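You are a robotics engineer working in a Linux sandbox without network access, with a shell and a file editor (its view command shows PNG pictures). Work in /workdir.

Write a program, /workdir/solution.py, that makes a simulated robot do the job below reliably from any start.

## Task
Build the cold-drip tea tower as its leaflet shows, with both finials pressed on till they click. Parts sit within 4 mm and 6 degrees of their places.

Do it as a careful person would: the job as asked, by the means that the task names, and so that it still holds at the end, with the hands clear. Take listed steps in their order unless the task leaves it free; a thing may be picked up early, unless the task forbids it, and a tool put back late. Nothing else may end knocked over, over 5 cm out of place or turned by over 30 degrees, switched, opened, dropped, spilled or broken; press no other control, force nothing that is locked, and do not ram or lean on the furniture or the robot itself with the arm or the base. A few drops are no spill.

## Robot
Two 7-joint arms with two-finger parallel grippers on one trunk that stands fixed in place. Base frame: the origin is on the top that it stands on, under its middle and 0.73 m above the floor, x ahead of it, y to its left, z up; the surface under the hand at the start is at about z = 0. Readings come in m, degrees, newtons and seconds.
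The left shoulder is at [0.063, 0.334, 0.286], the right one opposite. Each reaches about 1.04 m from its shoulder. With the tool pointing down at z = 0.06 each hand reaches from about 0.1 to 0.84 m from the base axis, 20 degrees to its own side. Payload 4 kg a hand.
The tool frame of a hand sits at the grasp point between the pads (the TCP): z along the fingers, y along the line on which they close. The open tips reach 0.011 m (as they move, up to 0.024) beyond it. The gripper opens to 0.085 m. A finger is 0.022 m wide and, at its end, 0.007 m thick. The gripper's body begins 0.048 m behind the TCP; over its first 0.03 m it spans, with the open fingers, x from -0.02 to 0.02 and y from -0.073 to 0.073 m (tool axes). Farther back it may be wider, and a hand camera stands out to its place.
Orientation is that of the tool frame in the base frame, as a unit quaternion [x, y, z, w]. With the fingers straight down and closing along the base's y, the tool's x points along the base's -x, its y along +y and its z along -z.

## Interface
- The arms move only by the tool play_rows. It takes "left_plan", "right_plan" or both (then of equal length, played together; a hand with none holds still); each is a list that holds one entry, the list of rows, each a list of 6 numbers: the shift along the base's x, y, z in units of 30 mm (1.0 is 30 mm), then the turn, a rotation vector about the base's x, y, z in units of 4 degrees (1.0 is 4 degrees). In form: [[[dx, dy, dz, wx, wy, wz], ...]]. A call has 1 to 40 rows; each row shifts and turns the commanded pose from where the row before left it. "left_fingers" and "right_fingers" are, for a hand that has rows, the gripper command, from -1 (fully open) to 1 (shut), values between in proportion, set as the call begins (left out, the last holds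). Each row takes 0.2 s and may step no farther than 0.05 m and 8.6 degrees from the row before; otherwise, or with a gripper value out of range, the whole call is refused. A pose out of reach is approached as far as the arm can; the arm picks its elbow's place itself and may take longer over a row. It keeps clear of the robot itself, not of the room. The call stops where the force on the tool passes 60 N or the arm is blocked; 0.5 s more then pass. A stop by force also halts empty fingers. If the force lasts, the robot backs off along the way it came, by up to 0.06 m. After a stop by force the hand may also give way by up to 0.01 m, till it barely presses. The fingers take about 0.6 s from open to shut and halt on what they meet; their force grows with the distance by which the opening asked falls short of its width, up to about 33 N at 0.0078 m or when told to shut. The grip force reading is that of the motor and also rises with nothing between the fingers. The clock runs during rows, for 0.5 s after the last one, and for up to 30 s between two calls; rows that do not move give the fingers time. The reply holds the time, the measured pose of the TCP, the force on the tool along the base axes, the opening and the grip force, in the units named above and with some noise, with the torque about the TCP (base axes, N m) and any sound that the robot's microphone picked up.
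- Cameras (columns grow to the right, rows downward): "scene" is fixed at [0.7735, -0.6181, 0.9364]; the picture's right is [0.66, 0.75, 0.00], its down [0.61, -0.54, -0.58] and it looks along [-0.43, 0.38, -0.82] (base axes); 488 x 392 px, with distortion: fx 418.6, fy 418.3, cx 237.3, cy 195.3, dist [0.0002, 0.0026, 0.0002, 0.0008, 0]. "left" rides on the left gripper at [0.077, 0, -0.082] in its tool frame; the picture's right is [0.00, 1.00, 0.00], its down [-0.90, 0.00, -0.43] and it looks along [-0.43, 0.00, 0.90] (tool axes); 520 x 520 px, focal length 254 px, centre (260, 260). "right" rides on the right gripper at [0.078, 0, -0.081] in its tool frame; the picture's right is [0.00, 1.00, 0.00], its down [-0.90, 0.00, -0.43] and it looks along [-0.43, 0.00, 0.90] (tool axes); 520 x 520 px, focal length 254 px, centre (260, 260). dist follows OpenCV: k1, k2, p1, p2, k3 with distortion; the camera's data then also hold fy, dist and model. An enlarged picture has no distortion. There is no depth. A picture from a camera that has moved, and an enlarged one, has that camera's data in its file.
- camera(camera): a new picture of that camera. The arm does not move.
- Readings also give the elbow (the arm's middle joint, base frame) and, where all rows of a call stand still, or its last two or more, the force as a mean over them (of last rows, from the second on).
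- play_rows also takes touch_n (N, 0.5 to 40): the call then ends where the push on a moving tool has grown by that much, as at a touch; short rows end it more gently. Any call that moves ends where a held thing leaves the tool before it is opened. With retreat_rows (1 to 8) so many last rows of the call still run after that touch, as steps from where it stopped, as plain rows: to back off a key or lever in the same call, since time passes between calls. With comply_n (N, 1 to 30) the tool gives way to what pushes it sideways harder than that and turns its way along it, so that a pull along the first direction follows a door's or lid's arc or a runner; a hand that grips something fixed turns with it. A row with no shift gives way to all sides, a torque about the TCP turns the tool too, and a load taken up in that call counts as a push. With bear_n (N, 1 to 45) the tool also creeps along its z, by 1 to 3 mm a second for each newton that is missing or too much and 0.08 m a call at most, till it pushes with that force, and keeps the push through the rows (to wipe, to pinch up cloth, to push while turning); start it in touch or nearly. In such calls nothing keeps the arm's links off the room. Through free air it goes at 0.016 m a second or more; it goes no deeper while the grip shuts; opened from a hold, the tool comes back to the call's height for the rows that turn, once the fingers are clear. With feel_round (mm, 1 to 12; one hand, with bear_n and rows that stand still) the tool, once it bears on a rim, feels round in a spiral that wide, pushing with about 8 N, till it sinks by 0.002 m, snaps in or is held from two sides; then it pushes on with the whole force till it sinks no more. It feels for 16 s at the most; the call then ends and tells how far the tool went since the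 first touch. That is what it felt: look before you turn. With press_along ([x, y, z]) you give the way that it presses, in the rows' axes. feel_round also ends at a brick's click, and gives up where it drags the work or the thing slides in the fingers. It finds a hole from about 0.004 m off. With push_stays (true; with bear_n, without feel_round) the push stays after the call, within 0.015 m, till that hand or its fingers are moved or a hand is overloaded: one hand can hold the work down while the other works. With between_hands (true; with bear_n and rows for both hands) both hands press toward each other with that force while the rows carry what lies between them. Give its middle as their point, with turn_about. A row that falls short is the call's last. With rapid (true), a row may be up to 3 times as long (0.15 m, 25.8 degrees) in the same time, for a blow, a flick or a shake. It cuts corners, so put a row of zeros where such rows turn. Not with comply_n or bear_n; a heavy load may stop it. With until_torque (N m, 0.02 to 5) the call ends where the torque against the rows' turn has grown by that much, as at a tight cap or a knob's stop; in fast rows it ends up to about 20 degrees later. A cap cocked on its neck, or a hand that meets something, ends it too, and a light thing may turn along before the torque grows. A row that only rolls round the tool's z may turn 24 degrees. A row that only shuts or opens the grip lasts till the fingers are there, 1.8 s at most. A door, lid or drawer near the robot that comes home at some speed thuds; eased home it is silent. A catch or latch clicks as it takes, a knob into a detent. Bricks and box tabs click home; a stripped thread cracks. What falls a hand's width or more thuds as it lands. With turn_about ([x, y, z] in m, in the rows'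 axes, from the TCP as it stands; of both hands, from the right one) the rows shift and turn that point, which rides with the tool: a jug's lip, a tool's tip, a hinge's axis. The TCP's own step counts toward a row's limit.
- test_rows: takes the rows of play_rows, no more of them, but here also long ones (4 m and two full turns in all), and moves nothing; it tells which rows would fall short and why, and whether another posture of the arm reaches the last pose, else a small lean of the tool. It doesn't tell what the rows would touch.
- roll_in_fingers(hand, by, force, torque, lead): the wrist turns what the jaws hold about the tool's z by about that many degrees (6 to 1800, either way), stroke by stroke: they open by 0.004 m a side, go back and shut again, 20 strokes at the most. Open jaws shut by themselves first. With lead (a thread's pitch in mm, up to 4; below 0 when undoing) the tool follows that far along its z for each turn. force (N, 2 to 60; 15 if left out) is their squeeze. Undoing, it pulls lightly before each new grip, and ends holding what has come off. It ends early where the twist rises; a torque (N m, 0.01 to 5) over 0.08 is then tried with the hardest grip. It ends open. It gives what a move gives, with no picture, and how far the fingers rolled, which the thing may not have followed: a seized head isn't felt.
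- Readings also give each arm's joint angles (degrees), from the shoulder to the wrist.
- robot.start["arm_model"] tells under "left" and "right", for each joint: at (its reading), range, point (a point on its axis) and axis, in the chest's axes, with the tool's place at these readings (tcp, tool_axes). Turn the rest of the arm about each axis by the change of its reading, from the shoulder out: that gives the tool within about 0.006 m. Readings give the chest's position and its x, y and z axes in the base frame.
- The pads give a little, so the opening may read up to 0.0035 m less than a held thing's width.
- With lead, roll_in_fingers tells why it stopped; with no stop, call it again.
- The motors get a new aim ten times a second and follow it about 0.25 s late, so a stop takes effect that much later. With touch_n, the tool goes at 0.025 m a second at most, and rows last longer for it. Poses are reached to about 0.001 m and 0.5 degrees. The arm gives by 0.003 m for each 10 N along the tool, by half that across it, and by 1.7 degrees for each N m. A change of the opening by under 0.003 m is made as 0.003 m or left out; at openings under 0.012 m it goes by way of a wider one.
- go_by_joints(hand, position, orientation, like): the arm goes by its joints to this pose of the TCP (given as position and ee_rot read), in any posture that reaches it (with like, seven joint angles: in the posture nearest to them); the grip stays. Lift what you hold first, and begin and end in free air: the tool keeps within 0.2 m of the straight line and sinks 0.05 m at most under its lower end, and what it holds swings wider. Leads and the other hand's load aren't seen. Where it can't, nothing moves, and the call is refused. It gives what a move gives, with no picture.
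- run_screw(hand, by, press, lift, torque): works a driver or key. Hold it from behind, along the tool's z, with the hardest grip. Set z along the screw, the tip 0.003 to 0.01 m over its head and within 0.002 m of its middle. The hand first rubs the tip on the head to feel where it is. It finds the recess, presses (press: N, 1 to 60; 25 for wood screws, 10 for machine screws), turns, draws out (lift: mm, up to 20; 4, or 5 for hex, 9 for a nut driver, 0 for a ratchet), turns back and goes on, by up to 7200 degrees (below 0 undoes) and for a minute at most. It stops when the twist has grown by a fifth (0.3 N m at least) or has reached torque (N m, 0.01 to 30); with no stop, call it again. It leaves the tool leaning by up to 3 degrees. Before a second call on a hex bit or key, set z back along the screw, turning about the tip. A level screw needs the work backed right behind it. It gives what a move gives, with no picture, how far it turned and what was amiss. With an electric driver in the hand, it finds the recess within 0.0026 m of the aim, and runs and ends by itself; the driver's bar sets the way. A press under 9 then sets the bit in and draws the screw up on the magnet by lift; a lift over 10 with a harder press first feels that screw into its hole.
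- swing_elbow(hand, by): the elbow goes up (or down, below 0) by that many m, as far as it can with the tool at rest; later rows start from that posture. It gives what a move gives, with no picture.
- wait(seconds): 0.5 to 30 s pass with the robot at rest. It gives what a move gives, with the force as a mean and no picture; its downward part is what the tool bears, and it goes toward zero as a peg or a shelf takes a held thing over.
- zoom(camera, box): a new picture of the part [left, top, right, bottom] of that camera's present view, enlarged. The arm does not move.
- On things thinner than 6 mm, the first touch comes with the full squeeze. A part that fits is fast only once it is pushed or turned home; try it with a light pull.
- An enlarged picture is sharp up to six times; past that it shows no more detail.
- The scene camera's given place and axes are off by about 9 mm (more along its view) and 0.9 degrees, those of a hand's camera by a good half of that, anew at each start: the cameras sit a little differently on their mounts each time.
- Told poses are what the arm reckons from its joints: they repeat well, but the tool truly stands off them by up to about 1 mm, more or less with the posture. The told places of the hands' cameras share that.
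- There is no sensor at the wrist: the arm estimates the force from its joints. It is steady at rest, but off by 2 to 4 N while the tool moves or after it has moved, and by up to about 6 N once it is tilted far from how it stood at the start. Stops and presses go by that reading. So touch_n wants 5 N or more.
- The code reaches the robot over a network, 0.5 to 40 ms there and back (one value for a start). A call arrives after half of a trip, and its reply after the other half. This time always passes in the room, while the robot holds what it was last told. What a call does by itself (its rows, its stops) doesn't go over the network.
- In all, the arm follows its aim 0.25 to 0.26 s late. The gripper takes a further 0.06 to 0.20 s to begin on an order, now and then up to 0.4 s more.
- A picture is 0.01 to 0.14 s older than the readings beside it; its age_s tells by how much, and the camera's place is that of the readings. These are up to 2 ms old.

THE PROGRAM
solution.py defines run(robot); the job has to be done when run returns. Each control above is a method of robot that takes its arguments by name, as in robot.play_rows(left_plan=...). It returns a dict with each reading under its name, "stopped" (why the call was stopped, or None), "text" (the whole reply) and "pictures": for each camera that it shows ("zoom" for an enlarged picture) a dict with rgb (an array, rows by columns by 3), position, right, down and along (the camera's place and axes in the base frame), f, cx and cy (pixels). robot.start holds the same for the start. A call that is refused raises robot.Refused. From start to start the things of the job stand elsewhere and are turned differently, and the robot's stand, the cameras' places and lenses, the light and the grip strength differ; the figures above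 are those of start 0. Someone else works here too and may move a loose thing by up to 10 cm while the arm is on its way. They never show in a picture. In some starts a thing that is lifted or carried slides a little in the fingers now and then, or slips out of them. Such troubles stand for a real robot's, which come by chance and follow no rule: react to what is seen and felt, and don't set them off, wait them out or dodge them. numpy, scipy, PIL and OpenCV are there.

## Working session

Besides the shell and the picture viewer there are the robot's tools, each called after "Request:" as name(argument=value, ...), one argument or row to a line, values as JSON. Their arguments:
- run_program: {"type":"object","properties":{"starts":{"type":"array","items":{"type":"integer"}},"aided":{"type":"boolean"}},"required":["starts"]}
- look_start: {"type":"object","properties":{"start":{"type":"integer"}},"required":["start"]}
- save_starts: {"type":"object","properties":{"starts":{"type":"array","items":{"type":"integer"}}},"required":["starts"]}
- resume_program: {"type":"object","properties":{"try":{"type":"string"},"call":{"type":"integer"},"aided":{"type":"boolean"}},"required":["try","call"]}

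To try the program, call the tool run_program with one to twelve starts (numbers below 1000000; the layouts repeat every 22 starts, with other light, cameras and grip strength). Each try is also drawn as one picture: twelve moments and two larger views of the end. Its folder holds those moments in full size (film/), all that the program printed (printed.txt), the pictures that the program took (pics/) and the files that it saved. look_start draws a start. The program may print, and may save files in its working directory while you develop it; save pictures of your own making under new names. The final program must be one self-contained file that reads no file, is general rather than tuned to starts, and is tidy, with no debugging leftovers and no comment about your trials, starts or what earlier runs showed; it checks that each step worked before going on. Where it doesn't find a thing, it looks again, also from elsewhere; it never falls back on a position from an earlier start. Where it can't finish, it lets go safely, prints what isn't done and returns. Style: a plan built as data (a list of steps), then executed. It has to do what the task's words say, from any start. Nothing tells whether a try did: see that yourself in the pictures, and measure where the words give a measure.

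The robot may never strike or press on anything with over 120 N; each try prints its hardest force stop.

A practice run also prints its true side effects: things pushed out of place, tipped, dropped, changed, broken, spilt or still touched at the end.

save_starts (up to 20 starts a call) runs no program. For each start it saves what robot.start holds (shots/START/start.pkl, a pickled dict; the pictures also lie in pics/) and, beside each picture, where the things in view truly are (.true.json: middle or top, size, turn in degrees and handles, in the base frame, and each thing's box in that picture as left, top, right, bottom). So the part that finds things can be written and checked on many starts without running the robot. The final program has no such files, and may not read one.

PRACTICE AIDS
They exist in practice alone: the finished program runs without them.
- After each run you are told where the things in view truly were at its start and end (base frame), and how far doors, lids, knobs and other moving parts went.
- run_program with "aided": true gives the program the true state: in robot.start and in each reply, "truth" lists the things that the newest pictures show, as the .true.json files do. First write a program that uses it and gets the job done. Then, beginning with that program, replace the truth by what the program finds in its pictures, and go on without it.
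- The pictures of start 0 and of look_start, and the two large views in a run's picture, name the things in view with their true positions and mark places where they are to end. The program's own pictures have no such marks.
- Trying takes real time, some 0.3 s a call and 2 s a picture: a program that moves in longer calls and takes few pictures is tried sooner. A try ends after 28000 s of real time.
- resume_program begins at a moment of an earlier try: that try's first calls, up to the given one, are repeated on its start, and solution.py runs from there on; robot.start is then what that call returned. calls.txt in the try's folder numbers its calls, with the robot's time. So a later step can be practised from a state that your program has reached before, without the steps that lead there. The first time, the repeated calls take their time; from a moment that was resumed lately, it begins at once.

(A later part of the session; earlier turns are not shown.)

```bash
cd /workdir/dev; cat src/70_job*
```

```text
# ---------------------------------------------------------------- doing the job

TOUCH = 8                     # newtons that count as a touch
ATTEMPTS = 16                 # how often a step may be begun
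# Where each hand looks to take in the table: along and across its front edge.
LOOKOUTS = {"left": ((560, -130), (300, -130), (60, -200), (90, -480)),
            "right": ((130, -480), (320, -480), (330, -200), (620, -250), (560, -500))}
# From where a hand looks at one spot: turn, tilt and distance.
ROUND_VIEWS = ((-100, 0, 250), (-40, -25, 270), (0, 0, 370), (40, 25, 270), (100, 0, 250))
SEARCH_VIEWS = ((-70, 25, 340), (0, -25, 340), (0, 0, 360), (70, 25, 340))
CLOSE_VIEWS = ((-60, 0, 220), (60, 0, 220))
# Where a part is offered to its seat, one after the other: along and across the hand's heading.
OFFERS = ((0, 0), (0, 0), (2, 0), (-2, 0), (0, 1.5), (0, -1.5))


class Builder:
    """The skills that the plan's steps call for."""

    def __init__(self, robot):
        self.rig = Rig(robot)
        self.bench = Bench(self.rig.arms)
        self.pressed = []

    # -------- moving

    def check_hold(self, arm):
        """Make sure that a held part is still in the fingers, and not caught by a thinner bit farther up."""
        thing = arm.held
        if thing and arm.opening < 3:
            arm.held = None
            raise Missing(thing)
        if thing and arm.opening < arm.span - 5:
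            arm.span, arm.holds_true = arm.opening, False
            arm.grip = nudged(arm.grip, [0, 0, -slide_room(thing.kind) + 8, 0, 0, 0])
            raise Setback(f"the {thing.kind.name} has slipped down in the fingers")

    def refuse(self, arm, goal):
        """Give up a goal, so that another one is chosen next time."""
        arm.barred.append(goal)
        raise NoPath(f"no clear path for the {arm.name} hand")

    def arrive(self, arm, goal, reply):
        """Check that a move has ended at its goal, with the part still in the fingers."""
        if reply["stopped"]:
            self.rig.call("wait", seconds=1)
        self.check_hold(arm)
        if "leant on" in reply["text"]:
            self.refuse(arm, goal)
        if np.linalg.norm(arm.pose[:3] - goal[:3]) > 5:
            raise Setback(f"the {arm.name} hand was held up: {reply['stopped'] or 'out of reach'}")

    def go(self, arm, goal, opening=None, clear_of=0):
        """Travel to a pose, in stages if need be, clear of all that is known and of a height over the table."""
        blocks = self.bench.obstacles(arm, parked=False) + [carpet(clear_of)]
        self.raise_elbow(arm, blocks, DRIFT)
        for _ in range(6):
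            poses = route(arm, goal, arm.laden(max(arm.opening, opening or 0)), blocks)
            if poses is None:
                break
            self.arrive(arm, poses[-1], self.rig.play(arm, poses, opening))
            there = np.allclose(tool_frame(poses[-1]), tool_frame(goal), atol=0.01)
            self.raise_elbow(arm, blocks, arm.most_drift(arm.joints, goal, blocks) if there else 3)
            if there:
                return
        self.refuse(arm, goal)

    def raise_elbow(self, arm, blocks, drift):
        """Put an elbow that has drifted aside by this much up again: all the way, if the hand has room to stray."""
        goal = arm.pose
        if abs(arm.joints[2]) > drift and arm.can_unfold(arm.joints, goal, arm.laden(arm.opening), blocks):
            with contextlib.suppress(Refusal):
                self.arrive(arm, goal, self.rig.unfold(arm, goal))
        for _ in range(3):
            if abs(arm.joints[2]) > drift and arm.can_swing(arm.joints, goal, blocks):
                self.arrive(arm, goal, self.rig.call("swing_elbow", hand=arm.name, by=0.3))

    def check_links(self, arm, goal):
        """Make sure that the links stay clear of everything on the way straight down to a pose, if need be elbow up."""
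        poses, blocks = straight(arm.pose, goal, 12), self.bench.obstacles(arm)
        for _ in range(2):
            _, elbows = arm.follow(poses)
            if arm.link_gap(poses[:len(elbows)], blocks, elbows).min() > -5:
                return
            self.raise_elbow(arm, blocks + [carpet(0)], 3)
        self.refuse(arm, goal)

    def slide(self, arm, goal, **options):
        if goal[2] < arm.pose[2] - 3:
            self.check_links(arm, goal)
        self.arrive(arm, goal, self.rig.line(arm, goal, **options))

    def rise(self, arm, height):
        self.slide(arm, raised(pose_of(arm.aim), height), stride=10)

    def lower(self, arm, goal, force=TOUCH):
        """Go down towards a pose till the hand, or what it holds, bears on something."""
        self.check_links(arm, goal)
        reply = self.rig.line(arm, goal, stride=3, touch_n=force)
        self.arrive(arm, arm.pose, reply)

    def park(self, arm, clear_of=0):
        pose = self.bench.park_pose(arm)
        if np.linalg.norm(arm.pose[:3] - pose[:3]) > 10:
            self.go(arm, pose, clear_of=clear_of)

    def use(self, arm, clear_of=0):
        """Leave the table to one arm."""
        self.park(self.bench.other(arm), clear_of)

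    def overlook(self, arm, pose, heights, opening=None):
        """Go to the first of these heights over a pose at which the hand has room."""
        poses = np.array([raised(pose, height) for height in heights])
        costs = awkwardness(arm, poses, opening or arm.opening, 0, self.bench.obstacles(arm))
        self.go(arm, poses[np.argmax(costs < 5) if costs.min() < 5 else -1], opening)

    # -------- finding

    def visit(self, arm, looks, clear_of):
        """Go to these looks (point, turn, tilt, distance), as far as the arm can, and take a picture at each."""
        self.use(arm, clear_of)
        for look in looks:
            with contextlib.suppress(NoPath):
                self.go(arm, vantage(self.bench, arm, *look, clear_of), None if arm.held else FULL_OPENING, clear_of)
                yield self.rig.picture(arm)

    def scan_table(self, turn, clear_of):
        return [view for arm in self.rig.arms for view in self.visit(
            arm, [(placed(self.bench.edge, [*spot, 0]), turn, 0, 450) for spot in LOOKOUTS[arm.name]], clear_of)]

    def get_ready(self):
        """Raise the arms, find the table, the leaflet and the base, gauge the cameras and find the parts."""
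        bench, rig = self.bench, self.rig
        for arm in rig.arms:
            if arm.pose[2] < 340:
                self.slide(arm, raised(arm.pose, 340 - arm.pose[2]))
        for arm in rig.arms:
            rig.unfold(arm, bench.park_pose(arm))
        left, right = rig.arms
        self.go(left, left.from_polar([400, -20, 420, 0, 0]))
        views = [rig.picture(left), rig.picture(right)]
        bench.edge = Survey(views, bench.fixtures()).table_edge()
        for turn in (0, 50, -50):
            views += self.scan_table(turn, 280)
            survey = Survey(views, bench.fixtures())
            bench.edge = survey.table_edge()
            found = [survey.candidates(kind, kind.stances[0], bench.on_table(GRID), 1) for kind in (LEAFLET, BASE)]
            if all(best and best[0][0] > 0.25 for best in found):
                bench.leaflet, bench.base = (best[0][1] for best in found)
                break
        else:
            raise Setback("the base and the leaflet were not found")
        for arm in reversed(rig.arms):
            views += self.gauge_camera(arm)
        for reach in (60, 10):
            fit(views, [bench.leaflet], sliding(reach, 3), MAST)
        self.take_stock(views, False)
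        self.search(left)
        bench.holders += [Thing(REST, frame_at(shelf.foot * [1, 1, 0], shelf.heading))
                          for shelf in bench.loose if shelf.kind is SHELF]

    def gauge_camera(self, arm):
        """Look at the base from all round to learn how the camera sits; the wide views taken for it."""
        base = self.bench.base
        for _ in range(3):
            wide, close, arm.mount = [], [], np.eye(4)
            for view in self.visit(arm, [(base.foot, *wish) for wish in ROUND_VIEWS], LOOSE_HEIGHT):
                wide.append(view)
                close.append(self.rig.picture(arm, base.points, 25))
            if len(wide) > 2:
                match_readings(arm, wide)
                if calibrate(arm, wide + close, base, self.bench.fixtures()) > 0.55:
                    return wide
            self.find_tower(arm)
        raise Setback(f"the {arm.name} camera could not be gauged")

    def find_tower(self, arm):
        """Find the base anew near its last place, and with it all that stands on it."""
        bench, base = self.bench, self.bench.base
        top = max(LOOSE_HEIGHT, *(thing.points[:, 2].max() for thing in bench.tower()))
        views = list(self.visit(arm, [(base.foot, turn, 0, top + 260) for turn in (-70, 0, 70)], top))
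        near = np.linalg.norm(GRID - base.foot, axis=2) < 160
        for _, found in Survey(views, bench.fixtures()).candidates(BASE, BASE.stances[0], near, 2):
            turn = wrap(2 * (found.heading - base.heading)) / 2
            change = frame_at(found.foot, base.heading + turn) @ np.linalg.inv(base.frame)
            if self.fit_tower(views, change, sliding(14, 6)):
                return

    def fit_tower(self, views, change, freedoms):
        """Fit the tower, moved by a change, to these views; whether they plainly show it, and it is left there."""
        fits = []
        for share in (0.25, 1):
            tower = [Thing(thing.kind, change @ thing.frame) for thing in self.bench.tower()]
            fits.append((fit(views, tower, np.multiply(freedoms, share), self.bench.fixtures()), tower))
        quality, tower = max(fits, key=lambda pair: pair[0])
        if quality < BASE.plain:
            return False
        for thing, seen in zip(self.bench.tower(), tower):
            thing.frame = seen.frame
        return True

    def wanted(self):
        """The kinds of the parts that are still needed and have no known place."""
        kinds = [step.kind for step in PLAN if step.action == "seat"] + [RACK]
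        for thing in self.bench.things() + [arm.held for arm in self.rig.arms if arm.held]:
            if thing.kind in kinds:
                kinds.remove(thing.kind)
        return kinds

    def take_stock(self, views, any_way):
        """Add the wanted parts that these views show, in their usual stances or in any way."""
        bench = self.bench
        blocks = bench.fixtures() + [block for thing in bench.tower() + bench.loose for block in thing.blocks()]
        allowed = bench.on_table(GRID) & np.all([block.distance(GRID + UP * 10) > 4 for block in blocks], axis=0)
        survey = Survey(views, blocks, self.screens(None))
        for thing in survey.find(self.wanted(), allowed, bench.things(), any_way, bench.mistaken):
            (bench.holders if thing.kind is RACK else bench.loose).append(thing)

    def search(self, arm, near=None):
        """Look for the wanted parts: round the place where one was last seen, then all over the table."""
        views = []
        if near is not None:
            views += self.visit(arm, [(near * [1, 1, 0], *wish) for wish in SEARCH_VIEWS], LOOSE_HEIGHT)
            self.take_stock(views, True)
        for turn in (50, -50):
            if set(self.wanted()) - {RACK}:
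                views += self.scan_table(turn, LOOSE_HEIGHT)
                self.take_stock(views, True)
                self.bench.mistaken.clear()

    def screens(self, thing):
        """The blocks that may hide a thing from a camera."""
        return self.bench.fixtures() + solid_blocks(other for other in self.bench.things() if other is not thing)

    def sight(self, arm, thing, reach, earlier=()):
        """Look closely at a loose part and put its place right; the view that was taken."""
        before, view = thing.frame, self.rig.picture(arm, thing.points, reach + 4)
        fitter = fit_any_way if thing.kind is FINIAL and reach >= 8 else fit_loose
        if fitter([*earlier, view], thing, reach, self.screens(thing)) < thing.kind.plain:
            thing.frame = before
            raise Missing(thing)
        return view

    def examine(self, thing):
        """Look closely at a loose part from several sides and put its place right."""
        arm = self.busy_arm()
        looks = self.visit(arm, [(thing.middle, *wish) for wish in CLOSE_VIEWS], LOOSE_HEIGHT)
        self.sight(arm, thing, 9, [self.rig.picture(arm, thing.points, 13) for _ in looks][:-1])

    def check_neighbours(self, arm, thing):
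        """Make sure that the tall parts round one are still where the hand's way takes them to be."""
        near = [other for other in self.bench.loose if other is not thing and other.kind.height > 40
                and np.linalg.norm(other.foot - thing.foot) < 220
                and not any(other.apart(old) < 10 for old in self.bench.mistaken)]
        view = near and self.rig.picture(arm)
        for other in near:
            blocks = self.screens(other)
            if shown_share(view, other, blocks) > 0.6 and all(
                    fit([view], [other.copy()], sliding(reach), blocks) < 0.45 for reach in (2, 6)):
                self.sight(arm, other, 9)

    # -------- picking

    def take_hold(self, arm, thing, grasp):
        """Shut the fingers on a part by this grasp; False if the look from above calls for a new choice."""
        rise, opening = lift_height(thing), ready_opening(thing.kind)
        hold, expected = np.linalg.inv(thing.frame) @ tool_frame(grasp), thing.points
        self.overlook(arm, grasp, np.linspace(max(rise, 160 - grasp[2]), rise, 4), opening)
        self.sight(arm, thing, 9)
        if np.linalg.norm(thing.points - expected, axis=1).max() > 5:
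            return False
        self.check_neighbours(arm, thing)
        self.slide(arm, raised(pose_of(thing.frame @ hold), rise), stride=5, touch_n=TOUCH)
        view = self.sight(arm, thing, 4)
        self.slide(arm, raised(pose_of(thing.frame @ hold), rise))
        self.slide(arm, pose_of(thing.frame @ hold), stride=5, touch_n=TOUCH)
        self.sight(arm, thing, 1.5, [view])
        self.slide(arm, pose_of(thing.frame @ hold))
        self.rig.fingers(arm, 0)
        if not -4.5 < arm.opening - thing.kind.width < 11:
            self.rig.fingers(arm, opening)
            raise Missing(thing)
        return True

    def pick(self, arm, thing, grasp):
        """Take a part and lift it clear; whether it is in the hand. A grasp that goes wrong is not chosen again."""
        self.use(arm)
        try:
            if not self.take_hold(arm, thing, grasp):
                return False
        except Setback:
            arm.barred.append(grasp)
            raise
        self.bench.loose.remove(thing)
        arm.take(thing)
        self.rise(arm, lift_height(thing))
        return True

    def let_go(self, arm):
        """Open the fingers and rise clear of the part."""
        thing, arm.held = arm.held, None
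        self.rig.fingers(arm, ready_opening(thing.kind))
        self.rise(arm, lift_height(thing) - 10)

    def put_down(self, arm, pose):
        """Lower the held part at a pose till it rests, and leave it there."""
        thing = arm.held
        self.go(arm, raised(pose, lift_height(Thing(thing.kind, tool_frame(pose) @ arm.grip))))
        self.lower(arm, raised(pose, -4))
        if arm.pose[2] - pose[2] > slide_room(thing.kind):
            self.refuse(arm, pose)
        thing.frame = resting(thing)
        self.bench.loose.append(thing)
        self.let_go(arm)

    def put_back(self, arm):
        self.put_down(arm, way_back(self.bench, arm))

    def shift(self, things, seat):
        """Stand up or move one of these parts, none of which can be brought to the seat as it is."""
        ways = [best_shift(self.bench, thing, seat) for thing in things]
        if not any(ways):
            for arm in self.rig.arms:
                arm.barred.clear()
            self.examine(things[0])
            ways = [best_shift(self.bench, things[0], seat)]
        if not any(ways):
            raise Missing(things[0], "cannot be reached")
        _, thing, arm, grasp, pose = min(filter(None, ways), key=lambda way: way[0])
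        if self.pick(arm, thing, grasp):
            self.put_down(arm, pose)
            self.bench.used_spots.append(thing.middle * [1, 1, 0])

    def fetch(self, step):
        """Get the part of a step into a hand that can seat it."""
        for _ in range(8):
            things, seat = [thing for thing in self.bench.loose if thing.kind is step.kind], self.bench.seat(step)
            if not things:
                raise Setback(f"no {step.kind.name} was found")
            way = best_way(self.bench, things, seat)
            if way is None:
                self.shift(things, seat)
            elif self.pick(way[2], way[1], way[3]):
                return way[2]
        raise Setback(f"the {step.kind.name} was not picked up")

    # -------- seating

    def sight_tower(self, arm, reach, earlier=()):
        """Look at the tower and put its place right; this view and the earlier ones."""
        points = np.vstack([thing.points for thing in self.bench.tower()])
        views = [*earlier, self.rig.picture(arm, points, reach + 4)]
        freedoms, change = sliding(reach, reach / 3), frame_at(-UP * self.bench.base.foot[2])
        if earlier:
            freedoms, change = freedoms + [[0, 0, 1, 0, 0, 0]], np.eye(4)
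        if not self.fit_tower(views, change, freedoms):
            raise Missing(self.bench.base)
        return views

    def line_up(self, arm, step):
        """See the seat from both sides, then hold the part just over it; the pose in which the part will sit."""
        bench, thing = self.bench, arm.held
        poses, costs = placement_costs(bench, arm, thing, arm.grip, bench.seat(step))
        if not np.isfinite(costs.min()):
            arm.barred.append(arm.source)
            self.put_back(arm)
            raise Setback(f"the {thing.kind.name} cannot be seated as it was held")
        choice, low, views = costs.argmin(), thing.kind.plunge + 25, []
        high = max(max(part.points[:, 2].max() for part in bench.tower()) + 25 - step.z, low + 25)
        aside = level(poses[choice, 3] + 90) * (80 if thing.kind.slab else 35)
        aside *= np.sign(aside @ (arm.pose - poses[choice])[:3])
        for shift, height in ((aside, high), (-aside, low + 15)):
            with contextlib.suppress(NoPath):
                self.overlook(arm, shifted(poses[choice], shift), np.linspace(height, low + 10, 4))
                views = self.sight_tower(arm, 3 if views else 8, views)
        self.go(arm, raised(placements(thing.kind, arm.grip, bench.seat(step))[choice], low))
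        views = self.sight_tower(arm, 2 if views else 8, views)
        views.append(self.rig.picture(arm, np.vstack([thing.points, thing.points - UP * (low + 10)]), 4))
        if not fit_held(views[-1], arm):
            arm.holds_true = False
            raise Setback(f"the {thing.kind.name} has turned in the fingers")
        for support in bench.supports(step).values():
            fit(views, [support], sliding(1.5, 0.5 * bool(support.kind.slab)), self.screens(support))
        return placements(thing.kind, arm.grip, bench.seat(step))[choice]

    def offer(self, arm, step, along, across):
        """Lower the held part onto its seat, so far off the seen place; whether it went all the way down."""
        goal = self.line_up(arm, step)
        goal = shifted(goal, along * level(goal[3]) + across * level(goal[3] + 90))
        lowest = self.bench.seat(step)[2, 3] + min(step.kind.plunge / 2, 6)
        self.slide(arm, raised(goal, step.kind.plunge + 10), stride=5, touch_n=14)
        for force in (TOUCH, 14):
            self.lower(arm, raised(goal, -force * 0.6), force)
            if step.kind is FINIAL or arm.held.foot[2] > lowest:
                straight_still = fit_held(self.rig.picture(arm, arm.held.points, 12), arm)
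                if step.kind is FINIAL and not straight_still:
                    break
            if arm.held.foot[2] <= lowest:
                return True
        self.rise(arm, lowest + step.kind.plunge + 25 - arm.held.foot[2])
        return False

    def seat(self, step):
        """Bring a part to its seat, lower it by feel, let go and look at it."""
        if step not in self.bench.built:
            arm = next((arm for arm in self.rig.arms if arm.held), None) or self.fetch(step)
            if not any(self.offer(arm, step, *offset) for offset in OFFERS):
                self.put_back(arm)
                raise Setback(f"the {step.kind.name} did not go down onto its seat")
            self.bench.built[step] = Thing(step.kind, self.bench.seat(step))
            self.let_go(arm)
        self.inspect(self.busy_arm(), step)

    def inspect(self, arm, step):
        """Make sure that a part sits in its place, with looks from elsewhere if the first one leaves a doubt."""
        bench, thing, closes = self.bench, self.bench.built[step], []
        looks = self.visit(arm, [(thing.middle, *wish) for wish in CLOSE_VIEWS], LOOSE_HEIGHT)
        for view in itertools.chain([None], looks):
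            if view:
                self.sight_tower(arm, 6)
            expected = thing.frame
            closes.append(self.rig.picture(arm, thing.points, 10))
            quality = fit(closes[-1:], [thing], sliding(5, bool(thing.kind.slab)), self.screens(thing))
            if quality > thing.kind.plain and np.linalg.norm(thing.foot - expected[:3, 3]) < 3:
                return
            thing.frame = expected
        del bench.built[step]
        qualities = [fit(closes, [thing], tumbling(thing, reach), self.screens(thing)) for reach in (9, 6, 3)]
        if qualities[-1] < thing.kind.plain or thing.kind.plunge > lift_height(thing):
            raise Missing(thing)
        bench.loose.append(thing)
        raise Setback(f"the {thing.kind.name} sits askew")

    def press(self, step):
        """Press a finial home with the tips of the shut fingers, till it clicks."""
        bench, rig = self.bench, self.rig
        seated = next(done for done in bench.built if done.kind is FINIAL and done.x == step.x)
        finial = bench.built[seated]

        def on_top(heading):
            return pose_with([0, 0, finger_tip(0)], finial.foot + UP * FINIAL.height, heading, 0)

        poses = np.array([on_top(heading) for heading in range(0, 360, 15)])
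        costs = np.array([awkwardness(arm, poses, 0, 30, bench.obstacles(arm, finial))
                          + 2 * (arm is not self.busy_arm()) for arm in rig.arms])
        which, choice = np.unravel_index(costs.argmin(), costs.shape)
        arm = rig.arms[which]
        self.use(arm)
        self.go(arm, raised(poses[choice], 30), 0)
        self.sight_tower(arm, 4)
        self.inspect(arm, seated)
        pose = on_top(poses[choice, 3])
        self.go(arm, raised(pose, 30), 0)
        for force in (18, 26, 34):
            if rig.snaps == len(self.pressed):
                self.slide(arm, raised(pose, 6))
                rig.line(arm, raised(pose, -force), stride=1.2, touch_n=force)
        self.slide(arm, raised(pose, 30))
        if rig.snaps == len(self.pressed):
            raise Setback("the finial did not click")
        self.pressed.append(step)
        rig.snaps = len(self.pressed)
        finial.frame = frame_at(UP * (step.z - seated.z)) @ finial.frame

    # -------- the whole

    def busy_arm(self):
        """The arm that is farther from where it waits."""
        return max(self.rig.arms, key=lambda arm: np.linalg.norm(arm.pose[:3] - self.bench.park_pose(arm)[:3]))

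    def recover(self, setback, afresh):
        """Get the hands into free air, empty if afresh, and the knowledge of the table right again."""
        bench, arm, near = self.bench, self.busy_arm(), None
        if arm.pose[2] < LOOSE_HEIGHT + 30:
            self.rig.line(arm, raised(arm.pose, 60), stride=5, touch_n=15)
        if arm.held and (afresh or not arm.holds_true):
            self.put_back(arm)
        if isinstance(setback, NoPath):
            with contextlib.suppress(NoPath):
                self.park(arm)
        elif isinstance(setback, Missing) and setback.thing is bench.base:
            self.find_tower(arm)
        elif isinstance(setback, Missing):
            near = setback.thing.middle
            bench.mistaken.append(setback.thing)
            bench.loose = [thing for thing in bench.loose if thing is not setback.thing]
        if not arm.held:
            self.search(arm, near)

    def carry_out(self, plan):
        """Do the steps in their order, going back to one whose part has come off; those that are not done."""
        done, begun, setback = set(), dict.fromkeys(plan, 0), None
        while to_do := [step for step in plan if step not in done or step.action == "seat"
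                        and step not in self.bench.built]:
            step = to_do[0]
            begun[step] += 1
            if begun[step] > ATTEMPTS:
                break
            try:
                if setback:
                    self.recover(setback, begun[step] % 4 == 0)
                getattr(self, step.action)(step)
                done.add(step)
                setback = None
                self.bench.forget_setbacks()
            except Setback as trouble:
                print(f"{step}: {trouble}")
                setback = trouble
        return to_do

    def stand_back(self):
        """Put back whatever is still held and take both hands away."""
        for arm in sorted(self.rig.arms, key=lambda arm: arm is not self.busy_arm()):
            for _ in range(2):
                with contextlib.suppress(Setback):
                    if arm.held:
                        self.put_back(arm)
                    self.park(arm)


def run(robot):
    builder, to_do = Builder(robot), PLAN
    try:
        builder.get_ready()
        to_do = builder.carry_out(PLAN)
    except Setback as setback:
        print(f"Could not begin: {setback}")
    builder.stand_back()
    print("Not done: " + "; ".join(map(str, to_do)) if to_do else "The tower is built.")
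```

```bash
cd /workdir/dev; sed -n 280,379p src/40_bench*; sed -n 1,66p src/50_view*; cat src/60_rig*
```

```text
def vantage(bench, arm, point, turn, tilt, distance, clear_of):
    """A pose, over a height and as near as can be to the wished one, from which the camera sees a point."""
    wishes = np.array(list(itertools.product(range(-100, 101, 25), range(-30, 31, 15), (0, 50, 100))))
    bearing = heading_of(point - arm.shoulder)
    poses = np.array([pose_with([60, 0, distance + back - 82], point, bearing + a, b) for a, b, back in wishes])
    costs = awkwardness(arm, poses, arm.opening, 0, bench.obstacles(arm) + [carpet(clear_of)])
    costs += (((wishes - [turn, tilt, 0]) / [25, 15, 60]) ** 2).sum(1) + np.where(poses[:, 0] > -20, 0, np.inf)
    if np.isinf(costs.min()):
        raise NoPath(f"the {arm.name} hand cannot look there")
    return poses[costs.argmin()]


def grown_ways(start, end, ceiling, clear, chance):
    """Chains of polar corners from start to end, found by growing two trees of clear legs towards each other."""
    scale = np.array([1, 8, 1, 2, 4])
    low = [200, min(start[1], end[1]) - 25, LOOSE_HEIGHT, -170, -50]
    high = [750, max(start[1], end[1]) + 25, ceiling, 170, 30]

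    def nearest(tree, corner):
        return min(tree, key=lambda branch: np.linalg.norm((branch[-1] - corner) * scale))

    def pruned(corners):
        """The corners without those that can be cut."""
        far = next(i for i in range(len(corners) - 1, 0, -1) if i == 1 or clear([corners[0], corners[i]]))
        return corners[:1] + (pruned(corners[far:]) if far < len(corners) - 1 else corners[-1:])

    trees = [[start]], [[end]]
    for side in (0, 1) * 250:
        aim = chance.uniform(low, high)
        branch = nearest(trees[side], aim)
        step = (aim - branch[-1]) * (chance.uniform(size=5) < 0.7)
        corner = branch[-1] + step * min(chance.uniform(60, 300) / (np.linalg.norm(step * scale) + 1), 1)
        if clear([branch[-1], corner]):
            trees[side].append(branch + [corner])
            other = nearest(trees[1 - side], corner)
            if clear([corner, other[-1]]):
                yield pruned((branch + [corner] + other[::-1])[::1 - 2 * side])


def route(arm, goal, hand, blocks):
    """Poses, a row apart, that lead the arm and its load clear of the blocks to a goal; None if there are none.

    Between its ends the way keeps above all that may stand loose on the table; a load, which may slip, is kept low.
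    Where the elbow would drift too far for the room at the goal, it ends early, in a place to put the elbow up.
    """
    start, end, ends = arm.polar(arm.pose), arm.polar(goal), np.array([arm.pose, goal])
    blocks, cruise = blocks + [carpet(0)], LOOSE_HEIGHT + 40 + (arm.held.kind.grip_low if arm.held else 0)
    elbow, end_gaps = arm.chain(arm.joints)[0][3], hand_gap(ends, hand, blocks)
    least_room = min(0, arm.joint_room(ends).min() - 1)
    least_link_gap = min(13, *arm.link_gap(ends, blocks), *arm.link_gap(ends[:1], blocks, elbow[None])) - 3

    def over(corner, z):
        """The corner, raised towards z as far as the arm can follow."""
        for height in np.arange(max(z, corner[2]), corner[2], -20):
            if arm.joint_room(arm.from_polar([*corner[:2], height, *corner[3:]])) > 0:
                return np.array([*corner[:2], height, *corner[3:]])
        return corner

    def free(poses, elbows=None):
        """Whether each pose has the wanted gap, or near the ends as much as they have."""
        away = np.linalg.norm(poses[:, None, :3] - ends[:, :3], axis=2)
        needed = np.minimum((end_gaps - 1.5 + 0.12 * np.maximum(away - 50, 0)).min(1), wanted)
        return (hand_gap(poses, hand, blocks) >= needed) & (arm.link_gap(poses, blocks, elbows) >= least_link_gap)

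    def clear(corners):
        poses = arm.sweep(corners)
        between = np.linalg.norm(poses[:, None, :2] - ends[:, :2], axis=2).min(1) > 70
        return ((poses[between, 2] > cruise - 1).all() and arm.joint_room(poses).min() >= least_room
                and free(poses).all())

    def followed(corners):
        """A cost for the rows that are left over or for a drifted elbow, and the rows to go through these corners."""
        rows = arm.sweep(corners)
        fine = np.vstack([np.linspace(a, b, 3, endpoint=False) for a, b in itertools.pairwise(rows)] + [rows[-1:]])
        joints, elbows = arm.follow(fine)
        passed = np.logical_and.accumulate(free(fine[:len(elbows)], elbows)).sum()
        drift = abs(joints[-1, 2]) if passed == len(fine) else np.inf
        if drift < arm.most_drift(joints[-1], goal, blocks):
            return 0, rows
        roomy, last = hand_gap(rows, hand, blocks) > 25, (passed - 1) // 3 - (passed < len(fine))
        for i in range(last, 2, -1):
            if roomy[i] and abs(joints[3 * i, 2]) > 8 and arm.can_unfold(joints[3 * i], rows[i], hand, blocks):
                return len(rows) - 1 - i, rows[:i + 1]
        if np.isinf(drift) and last > 2 and arm.can_swing(joints[3 * last], rows[last], blocks):
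            return 200 + len(rows) - last, rows[:last + 1]
        return 2 * drift, rows

    ceilings = [max(cruise, *ends[:, 2]) + 50] * bool(arm.held) + [HIGHEST]
    for seed, (wanted, ceiling) in enumerate(itertools.product((30, 14, 10), ceilings)):
        plain = [[start, end]] + [[start, over(start, z), over(end, z), end] for z in np.arange(cruise, ceiling, 40)]
        grown, ways = grown_ways(start, end, ceiling, clear, np.random.default_rng(seed)), []
        for cost, rows in map(followed, itertools.islice(filter(clear, itertools.chain(plain, grown)), 14)):
            if cost < 6:
                return rows
            ways += [(cost, rows)] * bool(cost < (np.inf if ceiling == HIGHEST else 24))
        if ways:
            return min(ways, key=lambda way: way[0])[1]
    return None

# ---------------------------------------------------------------- pictures

class View:
    """A picture from a hand's camera, with the place of that hand."""

    def __init__(self, picture, arm):
        self.arm, self.reading = arm, arm.frame
        self.fingers = finger_blocks(arm.frame, arm.opening)
        self.load = arm.held.blocks() if arm.held else []
        self.rgb = np.asarray(picture["rgb"], np.uint8)
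        self.focal, self.centre = picture["f"], np.array([picture["cx"], picture["cy"]]) - 0.5
        self.told = np.eye(4)
        self.told[:3, :3] = Rotation.from_matrix(
            np.column_stack([picture["right"], picture["down"], picture["along"]])).as_matrix()
        self.told[:3, 3] = 1000 * np.array(picture["position"])

    @property
    def frame(self):
        return self.arm.datum @ self.told @ self.arm.mount

    @property
    def tool(self):
        return self.arm.datum @ self.told @ np.linalg.inv(self.arm.camera)

    @property
    def eye(self):
        return self.frame[:3, 3]

    def project(self, points):
        local = within(self.frame, points)
        return local[..., :2] / np.maximum(local[..., 2:], 1) * self.focal + self.centre

    def shows(self, pixels, margin=0):
        return ((pixels > margin) & (pixels < np.array(self.rgb.shape[1::-1]) - 1 - margin)).all(-1)

    def colours(self, points):
        """The picture's colours where a table of points shows."""
        pixels = self.project(points).astype(np.float32)
        return cv2.remap(self.rgb.astype(np.float32), pixels, None, cv2.INTER_LINEAR, borderMode=cv2.BORDER_REPLICATE)


# ---------------------------------------------------------------- fitting outlines to edges

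PAD_WEIGHT = 20                   # the pads' edges count much, as no error of the arm enters them


def dotted(lines, spacing):
    """Points along straight lines, and the lines' directions at them."""
    points, directions = [], []
    for a, b in lines:
        count = round(np.linalg.norm(b - a) / spacing)
        points += [a + (b - a) * (i + 0.5) / count for i in range(count)]
        directions += [unit(b - a)] * count
    return points, directions


def outline(kind, eye):
    """Points on the edges of a part as seen from the eye, and the edges' directions, in its own frame."""
    lines, spacing = [], np.clip(kind.radius / 6, 1.5, 4)
    if kind.slab:
        length, width, height = kind.slab
        corners = np.array([[length, width, 0], [-length, width, 0], [-length, -width, 0], [length, -width, 0]])
        for a, b in zip(corners, np.roll(corners, 1, 0)):
            lines += [(a, b), (a + UP * height, b + UP * height), (a, a + UP * height)]
    tiers = [(*low, *high, 0) for low, high in itertools.pairwise(kind.profile) if high[1] > low[1]]

# ---------------------------------------------------------------- the robot's controls

PICTURE_SIZE = 520


class Rig:
    """The robot's controls in this program's units; it keeps the arms' readings up to date."""

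    def __init__(self, robot):
        self.robot = robot
        self.arms = [Arm(name, robot.start) for name in ("left", "right")]
        self.snaps = 0            # how often a push fit was heard to go home

    def call(self, control, **arguments):
        try:
            reply = getattr(self.robot, control)(**arguments)
        except self.robot.Refused as refusal:
            raise Refusal(f"{control} was refused: {refusal}") from refusal
        self.snaps += "heard: snap" in reply["text"]
        for arm in self.arms:
            if arm.name + "_position" in reply:
                arm.read(reply)
        return reply

    def picture(self, arm, around=None, margin=0):
        """A picture from a hand's camera, enlarged to hold the points around, if given, with a margin."""
        if around is None:
            return View(self.call("camera", camera=arm.name)["pictures"][arm.name], arm)
        local = within(arm.frame @ arm.camera @ arm.mount, around)
        local = np.vstack([local + [shift, shift, 0] for shift in (-margin, margin)])
        pixels = np.clip(local[:, :2] / np.maximum(local[:, 2:], 1) * arm.focal + PICTURE_SIZE / 2, 0, PICTURE_SIZE)
        low, high = pixels.min(0), pixels.max(0)
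        size = np.clip((high - low).max(), PICTURE_SIZE / 6, PICTURE_SIZE)
        corner = np.clip((low + high - size) / 2, 0, PICTURE_SIZE - size)
        window = np.floor(corner).astype(int).tolist() + (np.floor(corner) + int(size)).astype(int).tolist()
        return View(self.call("zoom", camera=arm.name, box=window)["pictures"]["zoom"], arm)

    def play(self, arm, poses, opening=None, **options):
        """Play one row for each pose, forty to a call, till a call is stopped."""
        frames = np.array([arm.aim] + [tool_frame(pose) for pose in poses])
        turns = Rotation.from_matrix(frames[1:, :3, :3] @ frames[:-1, :3, :3].transpose(0, 2, 1))
        rows = np.hstack([np.diff(frames[:, :3, 3], axis=0) / 30, turns.as_rotvec(degrees=True) / 4])
        if opening is not None:
            options[arm.name + "_fingers"] = float(1 - 2 * opening / FULL_OPENING)
        for first in range(0, len(rows), 40):
            reply = self.call("play_rows", **{arm.name + "_plan": [rows[first:first + 40].tolist()]}, **options)
            if reply["stopped"] or "out of reach" in reply["text"]:
                arm.aim = arm.frame
                return reply
        astray = np.linalg.norm(arm.frame[:3, 3] - frames[-1, :3, 3]) > 2
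        arm.aim = blended(frames[-1], arm.frame, 0 if "touch_n" in options else 1 if astray else 0.5)
        return reply

    def line(self, arm, goal, stride=30, **options):
        """Go straight to a pose near by."""
        return self.play(arm, straight(pose_of(arm.aim), goal, stride), **options)

    def fingers(self, arm, opening):
        self.call("play_rows", **{arm.name + "_plan": [[[0] * 6]],
                                  arm.name + "_fingers": float(1 - 2 * opening / FULL_OPENING)})

    def unfold(self, arm, pose):
        """Go to a pose by the joints, into the posture with the elbow up."""
        reply = self.call("go_by_joints", hand=arm.name, position=(pose[:3] / 1000).tolist(),
                          orientation=Rotation.from_matrix(tool_axes(pose)).as_quat().tolist(),
                          like=arm.joint_angles(pose).tolist())
        arm.aim = arm.frame if reply["stopped"] else tool_frame(pose)
        return reply
```

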